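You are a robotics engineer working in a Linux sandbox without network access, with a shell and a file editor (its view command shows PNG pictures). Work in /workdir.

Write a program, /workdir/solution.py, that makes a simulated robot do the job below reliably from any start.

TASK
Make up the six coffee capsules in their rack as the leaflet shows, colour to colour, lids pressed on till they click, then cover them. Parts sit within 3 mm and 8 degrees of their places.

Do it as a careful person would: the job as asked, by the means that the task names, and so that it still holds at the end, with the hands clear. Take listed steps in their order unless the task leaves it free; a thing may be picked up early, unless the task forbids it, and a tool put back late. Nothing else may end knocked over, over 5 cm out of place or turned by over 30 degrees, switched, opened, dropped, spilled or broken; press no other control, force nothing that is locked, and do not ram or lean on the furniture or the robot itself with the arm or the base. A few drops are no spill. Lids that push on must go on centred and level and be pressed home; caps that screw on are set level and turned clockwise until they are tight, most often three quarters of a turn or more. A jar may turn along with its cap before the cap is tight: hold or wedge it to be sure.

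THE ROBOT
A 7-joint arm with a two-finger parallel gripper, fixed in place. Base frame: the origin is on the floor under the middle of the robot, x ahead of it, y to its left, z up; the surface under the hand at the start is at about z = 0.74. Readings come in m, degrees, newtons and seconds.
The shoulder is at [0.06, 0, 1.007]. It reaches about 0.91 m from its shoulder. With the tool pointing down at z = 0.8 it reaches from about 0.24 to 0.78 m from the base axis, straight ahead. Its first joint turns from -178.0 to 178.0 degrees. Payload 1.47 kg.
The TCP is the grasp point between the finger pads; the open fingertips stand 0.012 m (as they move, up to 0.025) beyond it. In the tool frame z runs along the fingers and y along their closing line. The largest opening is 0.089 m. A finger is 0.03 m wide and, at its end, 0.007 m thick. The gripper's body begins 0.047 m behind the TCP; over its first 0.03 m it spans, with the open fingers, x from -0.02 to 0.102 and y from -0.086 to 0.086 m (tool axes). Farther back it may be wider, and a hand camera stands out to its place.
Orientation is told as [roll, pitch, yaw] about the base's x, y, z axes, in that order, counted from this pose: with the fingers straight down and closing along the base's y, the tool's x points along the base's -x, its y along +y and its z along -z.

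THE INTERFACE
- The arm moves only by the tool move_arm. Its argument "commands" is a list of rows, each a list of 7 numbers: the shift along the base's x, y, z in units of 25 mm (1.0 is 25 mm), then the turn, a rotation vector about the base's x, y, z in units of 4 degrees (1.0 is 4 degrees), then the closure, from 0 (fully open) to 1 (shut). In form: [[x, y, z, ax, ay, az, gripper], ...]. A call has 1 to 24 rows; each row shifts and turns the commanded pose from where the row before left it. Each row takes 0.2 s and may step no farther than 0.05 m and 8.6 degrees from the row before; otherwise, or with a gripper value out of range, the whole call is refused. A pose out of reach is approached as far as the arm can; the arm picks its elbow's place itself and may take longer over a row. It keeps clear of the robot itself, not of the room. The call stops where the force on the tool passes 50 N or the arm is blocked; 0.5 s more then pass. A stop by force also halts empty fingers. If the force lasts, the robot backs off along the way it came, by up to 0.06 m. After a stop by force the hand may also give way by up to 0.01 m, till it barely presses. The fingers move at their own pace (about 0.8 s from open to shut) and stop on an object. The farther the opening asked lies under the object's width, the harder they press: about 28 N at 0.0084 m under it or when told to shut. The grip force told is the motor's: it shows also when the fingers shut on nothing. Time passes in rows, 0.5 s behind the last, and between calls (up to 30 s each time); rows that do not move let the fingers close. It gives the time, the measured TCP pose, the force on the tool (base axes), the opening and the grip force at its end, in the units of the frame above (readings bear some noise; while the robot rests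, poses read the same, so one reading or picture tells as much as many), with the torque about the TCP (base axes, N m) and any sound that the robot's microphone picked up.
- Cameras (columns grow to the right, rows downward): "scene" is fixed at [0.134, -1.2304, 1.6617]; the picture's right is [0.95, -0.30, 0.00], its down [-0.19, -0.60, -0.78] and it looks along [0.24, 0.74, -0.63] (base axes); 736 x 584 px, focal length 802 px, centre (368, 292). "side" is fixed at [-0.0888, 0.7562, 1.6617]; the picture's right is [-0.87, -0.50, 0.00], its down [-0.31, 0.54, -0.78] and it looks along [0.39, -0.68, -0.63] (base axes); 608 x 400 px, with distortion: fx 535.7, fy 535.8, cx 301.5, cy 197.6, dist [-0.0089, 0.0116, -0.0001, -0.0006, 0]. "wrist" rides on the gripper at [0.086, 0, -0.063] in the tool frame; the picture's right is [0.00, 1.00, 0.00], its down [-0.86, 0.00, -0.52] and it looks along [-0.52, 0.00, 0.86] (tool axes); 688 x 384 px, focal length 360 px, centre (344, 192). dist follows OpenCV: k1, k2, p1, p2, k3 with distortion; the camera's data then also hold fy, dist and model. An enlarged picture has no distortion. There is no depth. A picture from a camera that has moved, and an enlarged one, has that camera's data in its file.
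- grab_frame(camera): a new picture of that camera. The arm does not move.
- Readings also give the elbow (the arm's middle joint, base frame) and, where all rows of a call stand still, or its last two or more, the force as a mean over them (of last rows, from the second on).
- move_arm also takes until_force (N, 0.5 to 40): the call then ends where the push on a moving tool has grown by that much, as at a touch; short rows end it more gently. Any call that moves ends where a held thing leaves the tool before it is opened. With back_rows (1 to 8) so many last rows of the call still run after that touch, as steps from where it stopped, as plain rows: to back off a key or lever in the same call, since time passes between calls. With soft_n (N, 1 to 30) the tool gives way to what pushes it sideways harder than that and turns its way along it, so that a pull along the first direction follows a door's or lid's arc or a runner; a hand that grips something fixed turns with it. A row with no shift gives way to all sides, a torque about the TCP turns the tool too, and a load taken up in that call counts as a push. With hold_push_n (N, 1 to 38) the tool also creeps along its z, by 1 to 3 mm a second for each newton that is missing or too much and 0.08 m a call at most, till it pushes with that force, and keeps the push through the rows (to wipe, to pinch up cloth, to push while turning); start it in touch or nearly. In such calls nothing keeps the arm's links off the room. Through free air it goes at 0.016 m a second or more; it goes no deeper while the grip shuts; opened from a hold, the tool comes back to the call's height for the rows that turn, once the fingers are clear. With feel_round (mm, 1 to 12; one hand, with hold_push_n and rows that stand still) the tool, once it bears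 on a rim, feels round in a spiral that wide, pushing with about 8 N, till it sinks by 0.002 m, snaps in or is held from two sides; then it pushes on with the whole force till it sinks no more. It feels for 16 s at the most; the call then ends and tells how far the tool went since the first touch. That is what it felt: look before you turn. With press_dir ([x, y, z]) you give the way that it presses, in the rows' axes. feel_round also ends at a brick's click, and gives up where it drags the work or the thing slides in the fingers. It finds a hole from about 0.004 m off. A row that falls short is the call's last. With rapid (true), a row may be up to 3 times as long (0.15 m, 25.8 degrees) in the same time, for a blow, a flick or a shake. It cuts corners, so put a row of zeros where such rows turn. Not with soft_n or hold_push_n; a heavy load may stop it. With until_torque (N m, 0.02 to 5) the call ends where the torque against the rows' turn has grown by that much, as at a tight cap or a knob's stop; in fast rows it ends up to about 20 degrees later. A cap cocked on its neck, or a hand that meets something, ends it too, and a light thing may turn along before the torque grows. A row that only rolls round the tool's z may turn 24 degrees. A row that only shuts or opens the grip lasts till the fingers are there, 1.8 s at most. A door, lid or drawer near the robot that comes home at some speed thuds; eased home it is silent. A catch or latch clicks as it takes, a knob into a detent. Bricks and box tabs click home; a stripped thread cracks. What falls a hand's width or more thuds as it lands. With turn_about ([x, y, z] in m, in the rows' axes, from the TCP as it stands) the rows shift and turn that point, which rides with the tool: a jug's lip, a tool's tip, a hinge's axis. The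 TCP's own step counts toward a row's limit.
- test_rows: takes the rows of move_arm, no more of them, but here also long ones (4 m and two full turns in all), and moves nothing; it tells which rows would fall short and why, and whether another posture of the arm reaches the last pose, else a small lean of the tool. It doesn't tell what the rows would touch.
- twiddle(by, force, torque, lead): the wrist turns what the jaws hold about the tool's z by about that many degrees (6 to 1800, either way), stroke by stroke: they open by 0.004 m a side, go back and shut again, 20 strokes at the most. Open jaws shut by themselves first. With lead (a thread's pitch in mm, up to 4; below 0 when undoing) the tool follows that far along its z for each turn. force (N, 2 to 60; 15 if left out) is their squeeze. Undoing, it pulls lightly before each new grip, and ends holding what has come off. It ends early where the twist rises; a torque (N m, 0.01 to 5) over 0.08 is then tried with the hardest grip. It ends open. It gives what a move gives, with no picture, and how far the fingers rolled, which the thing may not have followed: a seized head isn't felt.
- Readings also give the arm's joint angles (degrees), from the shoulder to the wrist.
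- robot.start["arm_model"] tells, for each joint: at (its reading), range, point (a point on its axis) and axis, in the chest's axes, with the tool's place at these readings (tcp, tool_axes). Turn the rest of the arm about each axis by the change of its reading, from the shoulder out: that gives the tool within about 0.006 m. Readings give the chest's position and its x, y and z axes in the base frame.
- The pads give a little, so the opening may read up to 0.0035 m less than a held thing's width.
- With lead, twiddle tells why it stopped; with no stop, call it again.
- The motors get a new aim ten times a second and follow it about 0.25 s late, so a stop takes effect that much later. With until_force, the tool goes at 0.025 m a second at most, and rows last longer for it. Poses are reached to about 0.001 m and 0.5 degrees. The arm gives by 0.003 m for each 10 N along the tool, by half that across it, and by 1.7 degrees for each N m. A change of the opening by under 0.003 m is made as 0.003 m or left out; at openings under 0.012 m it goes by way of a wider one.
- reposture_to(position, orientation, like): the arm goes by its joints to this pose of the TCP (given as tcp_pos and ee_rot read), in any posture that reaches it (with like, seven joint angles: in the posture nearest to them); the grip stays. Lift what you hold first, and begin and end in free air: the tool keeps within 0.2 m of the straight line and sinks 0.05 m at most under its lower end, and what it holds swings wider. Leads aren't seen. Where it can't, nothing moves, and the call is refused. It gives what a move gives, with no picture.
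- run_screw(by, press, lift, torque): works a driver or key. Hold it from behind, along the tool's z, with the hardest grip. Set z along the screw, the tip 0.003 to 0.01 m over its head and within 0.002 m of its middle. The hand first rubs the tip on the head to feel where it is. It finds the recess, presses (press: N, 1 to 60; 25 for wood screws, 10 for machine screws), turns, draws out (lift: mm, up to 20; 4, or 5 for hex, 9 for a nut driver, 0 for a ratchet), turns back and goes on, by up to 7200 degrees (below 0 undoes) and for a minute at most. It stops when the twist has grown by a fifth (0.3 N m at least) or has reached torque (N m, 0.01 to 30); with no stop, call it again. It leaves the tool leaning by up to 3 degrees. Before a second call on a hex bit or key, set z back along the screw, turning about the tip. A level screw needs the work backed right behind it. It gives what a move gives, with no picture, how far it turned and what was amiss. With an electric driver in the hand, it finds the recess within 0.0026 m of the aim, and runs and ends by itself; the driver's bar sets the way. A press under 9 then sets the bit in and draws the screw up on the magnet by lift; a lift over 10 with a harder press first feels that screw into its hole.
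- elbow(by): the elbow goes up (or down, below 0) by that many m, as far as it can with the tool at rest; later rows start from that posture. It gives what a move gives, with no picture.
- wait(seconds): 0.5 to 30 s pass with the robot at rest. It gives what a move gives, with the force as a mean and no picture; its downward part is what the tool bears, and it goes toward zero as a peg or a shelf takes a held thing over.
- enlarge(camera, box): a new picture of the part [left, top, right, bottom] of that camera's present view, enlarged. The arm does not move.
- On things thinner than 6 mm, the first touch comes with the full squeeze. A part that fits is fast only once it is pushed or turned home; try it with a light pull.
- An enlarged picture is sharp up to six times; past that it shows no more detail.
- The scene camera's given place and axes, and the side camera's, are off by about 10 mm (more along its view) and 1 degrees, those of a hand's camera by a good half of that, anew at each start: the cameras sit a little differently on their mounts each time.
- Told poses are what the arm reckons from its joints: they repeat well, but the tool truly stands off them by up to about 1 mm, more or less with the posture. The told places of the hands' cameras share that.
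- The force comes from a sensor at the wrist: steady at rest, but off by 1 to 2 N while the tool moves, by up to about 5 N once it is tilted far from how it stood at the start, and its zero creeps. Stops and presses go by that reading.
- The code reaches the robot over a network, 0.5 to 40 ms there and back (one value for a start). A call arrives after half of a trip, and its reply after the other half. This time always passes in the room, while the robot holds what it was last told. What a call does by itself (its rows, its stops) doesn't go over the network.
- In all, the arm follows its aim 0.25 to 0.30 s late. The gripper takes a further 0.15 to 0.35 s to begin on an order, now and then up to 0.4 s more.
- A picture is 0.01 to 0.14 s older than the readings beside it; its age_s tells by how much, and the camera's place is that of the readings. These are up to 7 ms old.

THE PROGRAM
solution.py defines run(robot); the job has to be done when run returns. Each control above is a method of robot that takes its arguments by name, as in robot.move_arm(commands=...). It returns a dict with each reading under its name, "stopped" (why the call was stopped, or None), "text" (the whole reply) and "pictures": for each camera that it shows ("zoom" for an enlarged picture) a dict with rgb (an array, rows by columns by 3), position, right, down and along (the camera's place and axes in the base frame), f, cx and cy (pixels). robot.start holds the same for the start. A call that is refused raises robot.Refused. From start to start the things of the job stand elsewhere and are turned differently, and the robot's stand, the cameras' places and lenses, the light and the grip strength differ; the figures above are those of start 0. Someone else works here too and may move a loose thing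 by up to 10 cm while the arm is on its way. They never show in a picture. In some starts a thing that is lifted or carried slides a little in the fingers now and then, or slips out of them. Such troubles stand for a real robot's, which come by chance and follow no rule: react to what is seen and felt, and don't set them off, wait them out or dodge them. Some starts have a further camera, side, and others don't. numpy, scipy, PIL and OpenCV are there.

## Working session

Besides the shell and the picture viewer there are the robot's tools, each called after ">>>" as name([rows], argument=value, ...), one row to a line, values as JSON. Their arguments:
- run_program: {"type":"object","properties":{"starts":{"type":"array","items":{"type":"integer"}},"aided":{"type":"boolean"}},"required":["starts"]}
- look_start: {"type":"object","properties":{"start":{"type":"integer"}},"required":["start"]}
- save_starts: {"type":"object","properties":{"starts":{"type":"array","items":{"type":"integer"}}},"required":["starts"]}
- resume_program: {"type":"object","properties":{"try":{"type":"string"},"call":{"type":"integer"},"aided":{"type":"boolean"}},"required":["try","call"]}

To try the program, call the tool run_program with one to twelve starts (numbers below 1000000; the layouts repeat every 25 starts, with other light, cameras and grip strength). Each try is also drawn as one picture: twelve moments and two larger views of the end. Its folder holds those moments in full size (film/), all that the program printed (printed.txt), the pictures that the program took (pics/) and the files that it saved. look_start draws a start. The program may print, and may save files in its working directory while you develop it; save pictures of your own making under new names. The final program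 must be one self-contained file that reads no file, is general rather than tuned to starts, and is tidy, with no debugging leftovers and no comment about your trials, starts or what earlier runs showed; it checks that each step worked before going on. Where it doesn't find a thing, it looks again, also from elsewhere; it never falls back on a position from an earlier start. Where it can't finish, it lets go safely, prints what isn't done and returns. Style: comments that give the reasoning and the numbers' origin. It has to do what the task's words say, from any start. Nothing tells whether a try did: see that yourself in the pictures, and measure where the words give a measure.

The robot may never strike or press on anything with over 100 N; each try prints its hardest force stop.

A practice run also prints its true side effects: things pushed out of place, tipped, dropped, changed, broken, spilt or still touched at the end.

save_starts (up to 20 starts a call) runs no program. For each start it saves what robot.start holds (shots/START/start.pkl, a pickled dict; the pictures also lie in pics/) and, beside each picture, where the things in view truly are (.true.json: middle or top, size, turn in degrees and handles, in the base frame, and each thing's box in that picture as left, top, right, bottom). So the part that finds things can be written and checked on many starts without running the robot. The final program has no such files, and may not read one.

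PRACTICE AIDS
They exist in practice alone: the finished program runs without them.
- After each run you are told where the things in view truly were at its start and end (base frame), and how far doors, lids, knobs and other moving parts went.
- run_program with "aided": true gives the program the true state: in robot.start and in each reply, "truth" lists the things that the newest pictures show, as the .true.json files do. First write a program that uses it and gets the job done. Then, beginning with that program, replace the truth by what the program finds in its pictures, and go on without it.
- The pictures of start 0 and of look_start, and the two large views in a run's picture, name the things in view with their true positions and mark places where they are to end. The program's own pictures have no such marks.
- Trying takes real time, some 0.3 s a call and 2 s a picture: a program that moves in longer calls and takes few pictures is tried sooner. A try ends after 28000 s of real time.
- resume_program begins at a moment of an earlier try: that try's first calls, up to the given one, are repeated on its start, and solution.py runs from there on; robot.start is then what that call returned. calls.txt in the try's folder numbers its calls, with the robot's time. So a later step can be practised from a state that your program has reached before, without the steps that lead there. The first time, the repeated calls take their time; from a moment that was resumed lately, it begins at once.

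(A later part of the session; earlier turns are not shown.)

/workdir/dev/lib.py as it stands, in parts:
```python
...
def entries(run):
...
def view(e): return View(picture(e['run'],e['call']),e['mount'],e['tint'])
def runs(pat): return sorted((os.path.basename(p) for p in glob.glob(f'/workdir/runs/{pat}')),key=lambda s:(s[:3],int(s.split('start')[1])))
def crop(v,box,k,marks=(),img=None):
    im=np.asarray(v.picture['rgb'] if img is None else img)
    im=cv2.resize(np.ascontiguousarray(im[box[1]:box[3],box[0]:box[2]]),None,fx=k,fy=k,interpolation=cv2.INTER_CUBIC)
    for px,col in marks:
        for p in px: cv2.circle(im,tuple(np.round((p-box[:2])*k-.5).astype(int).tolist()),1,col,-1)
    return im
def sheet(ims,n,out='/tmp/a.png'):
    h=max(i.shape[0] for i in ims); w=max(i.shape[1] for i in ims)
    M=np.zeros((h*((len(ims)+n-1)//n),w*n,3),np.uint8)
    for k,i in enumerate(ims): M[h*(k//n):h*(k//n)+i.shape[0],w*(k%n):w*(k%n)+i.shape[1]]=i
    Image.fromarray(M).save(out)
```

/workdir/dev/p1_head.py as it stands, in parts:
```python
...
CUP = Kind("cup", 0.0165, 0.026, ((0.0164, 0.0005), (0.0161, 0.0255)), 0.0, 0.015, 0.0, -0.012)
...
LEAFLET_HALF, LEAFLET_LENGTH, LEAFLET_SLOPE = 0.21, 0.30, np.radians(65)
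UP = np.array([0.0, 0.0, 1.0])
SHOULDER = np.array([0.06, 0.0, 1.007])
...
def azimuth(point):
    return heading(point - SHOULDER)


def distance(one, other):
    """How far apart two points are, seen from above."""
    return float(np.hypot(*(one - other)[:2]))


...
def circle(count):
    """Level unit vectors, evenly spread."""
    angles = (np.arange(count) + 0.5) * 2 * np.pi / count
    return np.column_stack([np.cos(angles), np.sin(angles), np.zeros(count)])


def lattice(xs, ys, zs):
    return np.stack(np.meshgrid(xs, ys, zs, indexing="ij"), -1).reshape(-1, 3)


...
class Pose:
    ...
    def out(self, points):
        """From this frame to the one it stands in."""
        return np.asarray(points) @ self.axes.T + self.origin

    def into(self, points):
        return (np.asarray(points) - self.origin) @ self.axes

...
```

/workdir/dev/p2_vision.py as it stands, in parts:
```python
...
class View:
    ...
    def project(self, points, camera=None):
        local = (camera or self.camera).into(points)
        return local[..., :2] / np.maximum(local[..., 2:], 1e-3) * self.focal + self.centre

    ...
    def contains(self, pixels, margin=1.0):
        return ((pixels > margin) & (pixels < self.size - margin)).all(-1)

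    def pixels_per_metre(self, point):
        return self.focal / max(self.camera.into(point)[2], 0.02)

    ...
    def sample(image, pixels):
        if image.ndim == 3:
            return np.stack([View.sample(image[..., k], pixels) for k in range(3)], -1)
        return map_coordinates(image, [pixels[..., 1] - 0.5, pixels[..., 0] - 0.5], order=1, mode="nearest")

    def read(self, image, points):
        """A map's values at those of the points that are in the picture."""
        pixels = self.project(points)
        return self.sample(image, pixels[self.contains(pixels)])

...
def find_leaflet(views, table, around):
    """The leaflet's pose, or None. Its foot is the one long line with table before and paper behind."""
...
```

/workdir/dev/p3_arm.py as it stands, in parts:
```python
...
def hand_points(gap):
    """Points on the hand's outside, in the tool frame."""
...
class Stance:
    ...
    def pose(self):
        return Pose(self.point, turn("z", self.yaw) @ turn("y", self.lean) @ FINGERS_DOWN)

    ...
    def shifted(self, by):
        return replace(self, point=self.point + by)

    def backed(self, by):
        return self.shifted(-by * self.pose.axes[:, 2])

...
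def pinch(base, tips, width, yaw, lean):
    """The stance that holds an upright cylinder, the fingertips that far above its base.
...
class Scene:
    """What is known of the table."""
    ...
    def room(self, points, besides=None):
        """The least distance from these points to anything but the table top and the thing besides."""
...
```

>>> run_program(starts=[0,1,7,8], aided=true)

```text
start 0: the program ran to its end; ended at 257 s after 183 calls; force stops 0; side effects: none; picture: runs/014_start0/film.png
truly, at the start (base frame, m): red capsule cup middle [0.425, 0.173, 0.753], turned 86.0 degrees; red coffee pad middle [0.322, 0.054, 0.749], turned 12.0 degrees; red capsule cup middle [0.569, -0.007, 0.753], turned 32.0 degrees; red coffee pad middle [0.628, 0.064, 0.749], turned -147.0 degrees; gold capsule cup middle [0.438, 0.031, 0.753], turned -86.0 degrees; gold coffee pad middle [0.227, -0.245, 0.749], turned 164.0 degrees; gold capsule cup middle [0.287, -0.09, 0.753], turned -67.0 degrees; gold coffee pad middle [0.356, 0.109, 0.749], turned -95.0 degrees; teal capsule cup middle [0.503, 0.159, 0.753], turned -46.0 degrees; teal coffee pad middle [0.397, 0.275, 0.749], turned -163.0 degrees; teal capsule cup middle [0.593, -0.192, 0.753], turned 50.0 degrees; teal coffee pad middle [0.377, -0.012, 0.749], turned -59.0 degrees; clear cover middle [0.536, -0.569, 0.769], turned 87.0 degrees; red capsule lid middle [0.431, -0.394, 0.745], turned 23.0 degrees; red capsule lid middle [0.306, -0.398, 0.745], turned 90.0 degrees; gold capsule lid middle [0.308, -0.487, 0.745], turned -178.0 degrees
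truly, at the end (base frame, m): red capsule cup middle [0.536, -0.205, 0.757], turned 90.0 degrees; red coffee pad middle [0.452, -0.365, 0.753], turned 150.0 degrees; red capsule cup middle [0.569, -0.007, 0.753], turned 32.0 degrees; red coffee pad middle [0.628, 0.064, 0.749], turned -147.0 degrees; gold capsule cup middle [0.489, 0.119, 0.753], turned 6.0 degrees; gold coffee pad middle [0.341, -0.469, 0.753], turned 119.0 degrees; gold capsule cup middle [0.365, -0.164, 0.763], turned -73.0 degrees; gold coffee pad middle [0.356, 0.109, 0.749], turned -95.0 degrees; teal capsule cup middle [0.503, 0.16, 0.753], turned -47.0 degrees; teal coffee pad middle [0.397, 0.275, 0.749], turned -163.0 degrees; teal capsule cup middle [0.593, -0.192, 0.753], turned 50.0 degrees; teal coffee pad middle [0.377, -0.012, 0.749], turned -59.0 degrees; clear cover middle [0.536, -0.569, 0.769], turned 87.0 degrees; red capsule lid middle [0.431, -0.394, 0.745], turned 23.0 degrees; red capsule lid middle [0.381, 0.002, 0.755], turned 152.0 degrees; gold capsule lid middle [0.308, -0.487, 0.745], turned -178.0 degrees

start 1: the program ran to its end; ended at 256 s after 180 calls; force stops 0; side effects: none; picture: runs/014_start1/film.png
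truly, at the start (base frame, m): red capsule cup middle [0.36, 0.279, 0.753], turned 36.0 degrees; red coffee pad middle [0.462, 0.367, 0.749], turned 4.0 degrees; red capsule cup middle [0.565, 0.23, 0.753], turned 74.0 degrees; red coffee pad middle [0.274, -0.027, 0.749], turned 11.0 degrees; gold capsule cup middle [0.423, 0.155, 0.753], turned 134.0 degrees; gold coffee pad middle [0.326, 0.426, 0.749], turned 52.0 degrees; gold capsule cup middle [0.321, 0.196, 0.753], turned 31.0 degrees; gold coffee pad middle [0.527, 0.175, 0.749], turned -168.0 degrees; teal capsule cup middle [0.514, 0.369, 0.753], turned -106.0 degrees; teal coffee pad middle [0.294, 0.077, 0.749], turned 153.0 degrees; teal capsule cup middle [0.249, 0.22, 0.753], turned 59.0 degrees; teal coffee pad middle [0.565, -0.036, 0.749], turned 67.0 degrees; clear cover middle [0.537, -0.283, 0.769], turned 179.0 degrees; red capsule lid middle [0.394, -0.451, 0.745], turned 83.0 degrees; red capsule lid middle [0.305, -0.113, 0.745], turned -89.0 degrees; gold capsule lid middle [0.375, -0.311, 0.745], turned 89.0 degrees
truly, at the end (base frame, m):

start 7: the program ran to its end; ended at 260 s after 177 calls; force stops 0; side effects: none; picture: runs/014_start7/film.png
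truly, at the start (base frame, m): red capsule cup middle [0.221, 0.372, 0.753], turned 68.0 degrees; red coffee pad middle [0.167, 0.328, 0.749], turned 162.0 degrees; red capsule cup middle [0.235, 0.567, 0.753], turned 77.0 degrees; red coffee pad middle [0.291, 0.537, 0.749], turned 41.0 degrees; gold capsule cup middle [0.37, 0.193, 0.753], turned 9.0 degrees; gold coffee pad middle [0.366, 0.483, 0.749], turned -46.0 degrees; gold capsule cup middle [0.415, 0.673, 0.753], turned 66.0 degrees; gold coffee pad middle [0.475, 0.44, 0.749], turned -33.0 degrees; teal capsule cup middle [0.427, 0.496, 0.753], turned -172.0 degrees; teal coffee pad middle [0.161, 0.472, 0.749], turned -36.0 degrees; teal capsule cup middle [0.099, 0.66, 0.753], turned -78.0 degrees; teal coffee pad middle [0.2, 0.431, 0.749], turned -63.0 degrees; clear cover middle [0.8, 0.187, 0.769], turned 116.0 degrees; red capsule lid middle [0.568, 0.031, 0.745], turned -100.0 degrees; red capsule lid middle [0.273, 0.235, 0.745], turned 176.0 degrees; gold capsule lid middle [0.487, 0.047, 0.745], turned 158.0 degrees
truly, at the end (base frame, m): red capsule cup middle [0.221, 0.372, 0.753], turned 68.0 degrees; red coffee pad middle [0.21, 0.369, 0.776], turned 158.0 degrees; red capsule cup middle [0.235, 0.567, 0.753], turned 77.0 degrees; red coffee pad middle [0.291, 0.537, 0.749], turned 41.0 degrees; gold capsule cup middle [0.394, 0.478, 0.753], turned 45.0 degrees; gold coffee pad middle [0.366, 0.483, 0.749], turned -46.0 degrees; gold capsule cup middle [0.415, 0.673, 0.753], turned 66.0 degrees; gold coffee pad middle [0.474, 0.439, 0.749], turned -33.0 degrees; teal capsule cup middle [0.427, 0.496, 0.753], turned -172.0 degrees; teal coffee pad middle [0.542, -0.037, 0.749],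 turned 87.0 degrees; teal capsule cup middle [0.099, 0.66, 0.753], turned -78.0 degrees; teal coffee pad middle [0.479, 0.334, 0.762], turned -45.0 degrees; clear cover middle [0.8, 0.187, 0.769], turned 116.0 degrees; red capsule lid middle [0.568, 0.031, 0.745], turned -100.0 degrees; red capsule lid middle [0.528, 0.267, 0.767], turned 156.0 degrees; gold capsule lid middle [0.488, 0.445, 0.755], turned -165.0 degrees

start 8: the program ran to its end; ended at 275 s after 188 calls; force stops 0; side effects: none; picture: runs/014_start8/film.png
truly, at the start (base frame, m): red capsule cup middle [0.392, 0.51, 0.753], turned 54.0 degrees; red coffee pad middle [0.464, 0.573, 0.749], turned -30.0 degrees; red capsule cup middle [0.29, 0.472, 0.753], turned -126.0 degrees; red coffee pad middle [0.302, 0.66, 0.749], turned -57.0 degrees; gold capsule cup middle [0.338, 0.415, 0.753], turned -135.0 degrees; gold coffee pad middle [0.308, 0.372, 0.749], turned -40.0 degrees; gold capsule cup middle [0.31, 0.745, 0.753], turned 110.0 degrees; gold coffee pad middle [0.198, 0.465, 0.749], turned 96.0 degrees; teal capsule cup middle [0.209, 0.687, 0.753], turned 38.0 degrees; teal coffee pad middle [0.258, 0.397, 0.749], turned -51.0 degrees; teal capsule cup middle [0.237, 0.332, 0.753], turned 96.0 degrees; teal coffee pad middle [0.358, 0.614, 0.749], turned -2.0 degrees; clear cover middle [0.67, 0.226, 0.769], turned 52.0 degrees; red capsule lid middle [0.622, 0.017, 0.745], turned -123.0 degrees; red capsule lid middle [0.623, 0.409, 0.745], turned 123.0 degrees; gold capsule lid middle [0.566, 0.124, 0.745], turned 142.0 degrees
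truly, at the end (base frame, m): red capsule cup middle [0.392, 0.51, 0.753], turned 54.0 degrees; red coffee pad middle [0.464, 0.573, 0.749], turned -30.0 degrees; red capsule cup middle [0.498, 0.425, 0.775], turned -151.0 degrees; red coffee pad middle [0.302, 0.66, 0.749], turned -57.0 degrees; gold capsule cup middle [0.489, 0.187, 0.757], turned -67.0 degrees; gold coffee pad middle [0.555, 0.324, 0.764], turned -106.0 degrees; gold capsule cup middle [0.31, 0.745, 0.753], turned 110.0 degrees; gold coffee pad middle [0.198, 0.466, 0.749], turned 96.0 degrees; teal capsule cup middle [0.209, 0.687, 0.753], turned 38.0 degrees; teal coffee pad middle [0.469, 0.113, 0.749], turned 173.0 degrees; teal capsule cup middle [0.52, 0.268, 0.775], turned 72.0 degrees; teal coffee pad middle [0.527, 0.183, 0.753], turned -24.0 degrees; clear cover middle [0.67, 0.226, 0.769], turned 52.0 degrees; red capsule lid middle [0.622, 0.017, 0.745], turned -123.0 degrees; red capsule lid middle [0.623, 0.409, 0.745], turned 123.0 degrees; gold capsule lid middle [0.566, 0.124, 0.745], turned 142.0 degrees
```

```bash
cd /workdir/runs; for s in 0 1 7 8; do echo start $s; grep -E "DROP|TROUBLE" 014_start$s/dev.txt | cut -c1-140; done; cd ../dev; python3 - <<'E'
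exec(open('/workdir/dev/lib.py').read())
E=[e for e in entries('014_start0') if e['tag'].startswith('stray')]
for t in E[4]['truth'][:20]:
    if t.get('tilt',0)>5: print(t)
print(len(E[4]['truth']))
E
```

```text
start 0
[50] TROUBLE the arm stopped on its way (stopped in row 6: the held thing left the tool; the commanded pose is now the measured one)
[70] DROP 1 red coffee pad moved [-32.  38.  14.] tilt 90
[104] DROP 3 gold capsule cup moved [-40. -35.  14.] tilt 0
[110] TROUBLE the fingers are 21 mm apart, not 25
[130] DROP 5 red capsule lid moved [-2. -7. 16.] tilt 35
[147] DROP 6 red capsule cup moved [31.  5. 18.] tilt 90
[166] DROP 7 gold coffee pad moved [15.  8. 14.] tilt 90
start 1
[50] TROUBLE the fingers are 29 mm apart, not 33
[70] DROP 1 red coffee pad moved [ 17. -32.   9.] tilt 180
[90] TROUBLE the teal cup is no longer where it was
start 7
[49] TROUBLE the fingers are 29 mm apart, not 33
[69] DROP 1 red coffee pad moved [-0. -0. 36.] tilt 0
[69] DROP 1 red coffee pad moved [ 81. 168.   9.] tilt 0
[86] DROP 2 red capsule lid moved [-1.  4. 27.] tilt 0
[103] DROP 3 gold capsule cup moved [-1.  0. 13.] tilt 0
[103] DROP 3 gold capsule cup moved [ 20. 195.  13.] tilt 0
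[120] DROP 4 teal coffee pad moved [12. 11. 23.] tilt 90
[137] DROP 5 gold capsule lid moved [ 17. -20.  15.] tilt 34
[140] TROUBLE the gold cup is no longer where it was
[160] DROP 7 teal coffee pad moved [-14. -47.   9.] tilt 180
[177] DROP 8 gold capsule lid moved [18. 98. 15.] tilt 34
start 8
[58] DROP 0 teal capsule cup moved [ 1. -0. 36.] tilt 0
[75] DROP 1 teal coffee pad moved [ 30. -37.  10.] tilt 180
[81] TROUBLE the fingers are 36 mm apart, not 40
[101] DROP 3 gold capsule cup moved [ 61. -27.  18.] tilt 90
[118] DROP 4 gold coffee pad moved [ 5. -0. 25.] tilt 30
[154] DROP 6 red capsule cup moved [-105.   86.   14.] tilt 0
[154] DROP 6 red capsule cup moved [ 1.  1. 36.] tilt 0
[171] DROP 7 teal coffee pad moved [-103.  -34.   10.] tilt 180
[171] DROP 7 teal coffee pad moved [-45.  36.  14.] tilt 90
{'name': 'red coffee pad', 'centre': [0.452, -0.365, 0.753], 'size': [0.025, 0.025, 0.019], 'yaw': 150.0, 'tilt': 90, 'foot_top_z': [0.739, 0.766]}
16
```

```bash
cd /workdir/dev; cat > /tmp/v.py <<'E'
exec(open('/workdir/dev/lib.py').read())
ims=[]
for run in runs('014*'):
    E=[e for e in entries(run) if e['tag'].startswith('stray')]
    for k in range(0,len(E),3):
        ts=[t for t in (E[k+2]['truth'] or []) if t['name'].split()[::2]==E[k]['name'].split() and (t.get('tilt',0)>5 or t['centre'][2]>0.757)]
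        if not ts: continue
        t=min(ts,key=lambda t:distance(np.array(t['centre']),E[k]['tool'].origin))
        print(len(ims)//3,run,E[k]['call'],t['name'],t['centre'],t.get('tilt'),t['yaw'])
        for e in E[k:k+3]:
            v=view(e); c=v.project(np.array(t['centre'])); c=np.clip(c,[50,50],[638,334]).astype(int)
            ims.append(crop(v,np.array([c[0]-50,c[1]-50,c[0]+50,c[1]+50]),1.7))
sheet(ims,9)
E
python3 /tmp/v.py
```

```text
0 014_start0 66 red coffee pad [0.452, -0.365, 0.753] 90 150.0
1 014_start0 100 gold capsule cup [0.365, -0.164, 0.763] 0 -73.0
2 014_start0 126 red capsule lid [0.381, 0.002, 0.755] 35 152.0
3 014_start0 143 red capsule cup [0.536, -0.205, 0.757] 90 90.0
4 014_start0 162 gold coffee pad [0.341, -0.469, 0.753] 90 119.0
5 014_start1 66 red coffee pad [0.308, 0.099, 0.749] 180 -9.0
6 014_start7 65 red coffee pad [0.21, 0.369, 0.776] 0 158.0
7 014_start7 82 red capsule lid [0.528, 0.267, 0.767] 0 156.0
8 014_start7 116 teal coffee pad [0.478, 0.336, 0.763] 90 -45.0
9 014_start7 133 gold capsule lid [0.488, 0.445, 0.755] 34 -165.0
10 014_start7 156 teal coffee pad [0.542, -0.037, 0.749] 180 87.0
11 014_start7 173 gold capsule lid [0.488, 0.445, 0.755] 34 -165.0
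12 014_start8 54 teal capsule cup [0.52, 0.268, 0.775] 0 72.0
13 014_start8 71 teal coffee pad [0.469, 0.113, 0.749] 180 173.0
14 014_start8 97 gold capsule cup [0.489, 0.187, 0.757] 90 -67.0
15 014_start8 114 gold coffee pad [0.555, 0.324, 0.764] 30 -106.0
16 014_start8 150 red capsule cup [0.498, 0.425, 0.775] 0 -151.0
17 014_start8 167 teal coffee pad [0.527, 0.183, 0.753] 90 -24.0
```

View /tmp/a.png

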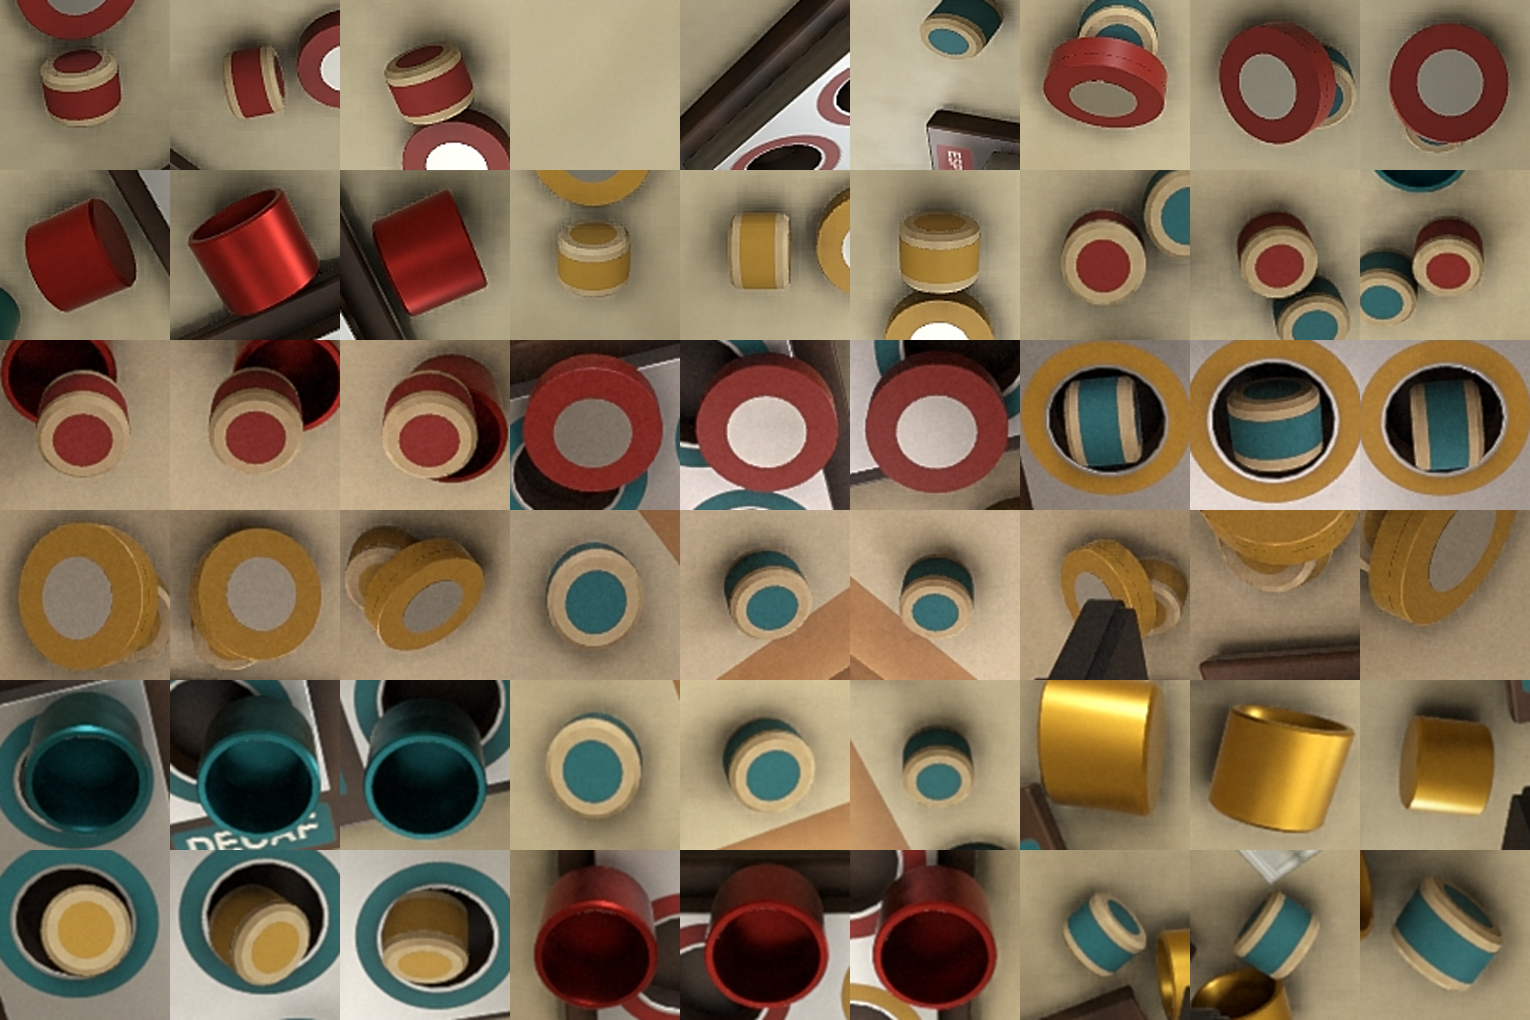

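```bash
cd /workdir/dev
ls ../runs/012_start6/pics | head -5; ls ../runs/012_start6/film | head -20; cat > /tmp/v.py <<'E'
exec(open('/workdir/dev/lib.py').read())
import pickle
R={}
for run in runs('01[234]*'):
    s=int(run.split('start')[1])
    if s in R: continue
    E=[e for e in entries(run) if e['tag']=='survey'][:7]
    V=[view(e) for e in E]; rack=E[0]['rack']; table=E[0]['table']
    lf=find_leaflet(V,table,rack.origin)
    st=np.arange(-.6,.6,.003)
    g=rack.out(lattice(st[60:-40][::-1],st[::-1],[table-rack.origin[2]]))
    acc=np.zeros((len(g),3)); n=np.zeros(len(g))
    for v in V:
        px=v.project(g); w=v.contains(px)&((px[:,1]<240)|(np.abs(px[:,0]-344)>230))
        w=w/(1e-3+np.linalg.norm(g-v.camera.origin,axis=1)**12)
        acc+=v.sample(v.rgb,px)*w[:,None]; n+=w
    im=(acc/np.maximum(n,1e-9)[:,None]).reshape(300,400,3).astype(np.uint8).copy()
    def P(p):
        x,y,_=rack.into(p); return (int((0.597-y)/.003),int((st[60:-40][-1]-x)/.003))
    if lf: cv2.line(im,P(lf.out([0,-.21,0])),P(lf.out([0,.21,0])),(0,0,255),1)
    cv2.circle(im,P(SHOULDER),int(.78/.003),(255,0,0),1)
    cv2.putText(im,str(s),(5,20),0,.7,(255,255,255),2)
    R[s]=im
sheet([R[k] for k in sorted(R)],3)
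E
python3 /tmp/v.py
```

```text
000_scene.json
000_scene.png
000_side.json
000_side.png
000_wrist.json
00_0s.png
01_12s.png
02_30s.png
03_43s.png
04_65s.png
05_76s.png
06_94s.png
07_104s.png
08_125s.png
09_141s.png
10_167s.png
11_185s.png
```

View /tmp/a.png

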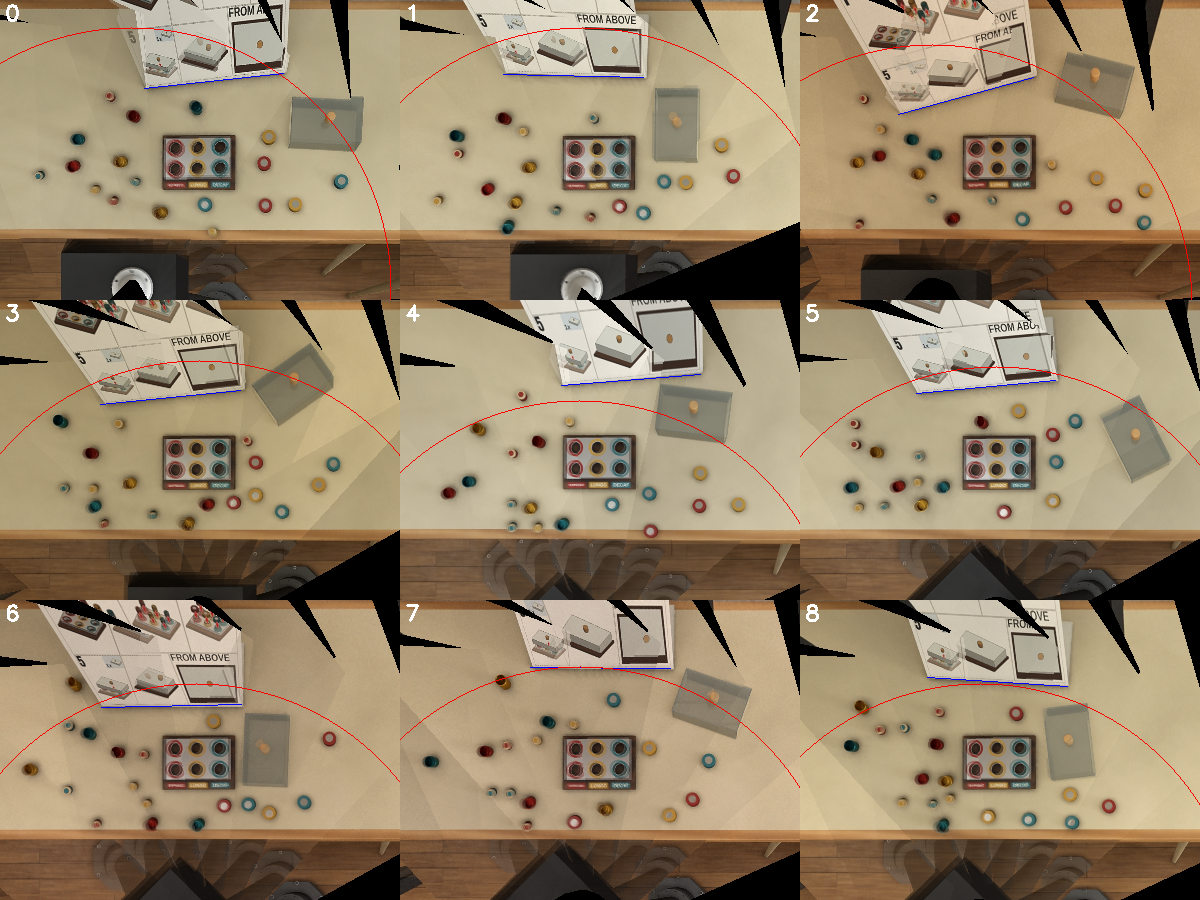

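```bash
cd /workdir/dev
grep "survey cover" ../runs/012_start6/dev.txt | cut -c1-900; cat > /tmp/v.py <<'E'
exec(open('/workdir/dev/lib.py').read())
E=[e for e in entries('012_start6') if e['tag']=='survey'][:7]
V=[view(e) for e in E]; sc=Scene(); sc.rack=E[0]['rack']; sc.table=E[0]['table']
sc.leaflet=find_leaflet(V,sc.table,sc.rack.origin)
foot=np.array([.35,.8,sc.table]); print(sc.leaflet.into(foot), sc.leaflet.yaw, azimuth(foot))
for lean in (20,28,36,44,52,60):
    out=[]
    for sw in range(140,221,10):
        s=pinch(foot,CUP.tips,.033,azimuth(foot)+sw,lean)
        way=[s,*(s.backed(.08*k) for k in (.15,.3,.6,1)),s.shifted(UP*.068)]
        x,y,z=s.pose.into(SHOULDER)
        out.append('%.3f/%3.0f'%(np.hypot(np.hypot(x,y)-.076,z+.247),1e3*sc.room(np.vstack([w.pose.out(hand_points(.045)) for w in way]))))
    print(lean,*out)
E
python3 /tmp/v.py; python3 - <<'E'
import pickle,glob
s=pickle.load(open(sorted(glob.glob('/workdir/shots/*/start.pkl'))[0],'rb'))
m=s['arm_model']
for j in m['joints']: print(j)
print({k:v for k,v in m.items() if k!='joints'})
E
```

```text
[45] survey cover 0.88 leaflet 0.7353075742721558 18 teal lid 0.90 [0.587 0.069], gold lid 0.89 [0.567 0.432], teal lid 0.89 [0.466 0.184], red lid 0.87 [0.412 0.233], red lid 0.83 [0.773 0.15 ], gold lid 0.83 [0.492 0.121], gold cup 0.75 [0.351 0.799], gold cup 0.70 [0.08  0.715], red cup 0.70 [0.224 0.35 ], gold pad 0.67 [0.256 0.401], gold pad 0.66 [0.263 0.466], teal cup 0.65 [0.322 0.249], red cup 0.63 [0.302 0.567], teal cup 0.58 [0.279 0.666], teal pad 0.57 [0.253 0.726], red pad 0.56 [0.106 0.466], red pad 0.55 [0.352 0.509], teal pad 0.49 [0.115 0.597]
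[0.06536657 0.28573951 0.        ] 46.197470799546345 70.07441934181567
20 0.715/ -4 0.706/ -6 0.700/ -7 0.697/-13 0.696/-17 0.697/-19 0.700/-22 0.706/-22 0.715/-24
28 0.693/ -0 0.681/ -5 0.673/ -7 0.668/-10 0.666/-19 0.668/-23 0.673/-26 0.681/-30 0.693/-30
36 0.674/  2 0.660/ -2 0.650/ -8 0.644/-12 0.642/-18 0.644/-24 0.650/-28 0.660/-35 0.674/-40
44 0.659/  4 0.643/ -1 0.632/ -6 0.626/-12 0.624/-17 0.626/-27 0.632/-33 0.643/-40 0.659/-45
52 0.648/  7 0.630/ -1 0.619/ -7 0.614/-12 0.613/-19 0.614/-26 0.619/-33 0.630/-40 0.648/-48
60 0.641/ 11 0.622/ -0 0.612/ -7 0.609/-13 0.610/-21 0.609/-26 0.612/-36 0.622/-43 0.641/-54Traceback (most recent call last):
  File "<stdin>", line 4, in <module>
KeyError: 'joints'
```

```bash
cd /workdir/dev
cat > /tmp/v.py <<'E'
exec(open('/workdir/dev/lib.py').read())
R={}; ims=[]
for run in runs('01[234]*'):
    s=int(run.split('start')[1])
    if s in R: continue
    R[s]=1
    E=[e for e in entries(run) if e['tag']=='survey'][:7]
    V=[view(e) for e in E]; rack=E[0]['rack']; table=E[0]['table']
    lf=find_leaflet(V,table,rack.origin)
    for side in (1,-1):
        c=lf.out([0,side*.21,0])
        v=min(V,key=lambda v:np.linalg.norm((v.project(c)-[344,170])/[2,1]))
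        p=np.clip(v.project(c),[45,45],[643,339]).astype(int)
        up=np.array([np.cos(LEAFLET_SLOPE),0,np.sin(LEAFLET_SLOPE)])
        pts=np.vstack([[0,side*.21,0]+np.arange(0,.15,.01)[:,None]*up,[0,side*.21,0]-np.arange(0,.1,.01)[:,None]*np.array([0,side,0])])
        ims.append(crop(v,np.array([p[0]-45,p[1]-45,p[0]+45,p[1]+45]),2.5,[(v.project(lf.out(pts)),(255,0,0))]))
        cv2.putText(ims[-1],'%d %.1fmm/px'%(s,1e3/v.pixels_per_metre(c)),(2,14),0,.45,(0,0,255),1)
sheet(ims,6)
E
python3 /tmp/v.py
```

```text
(no output)
```

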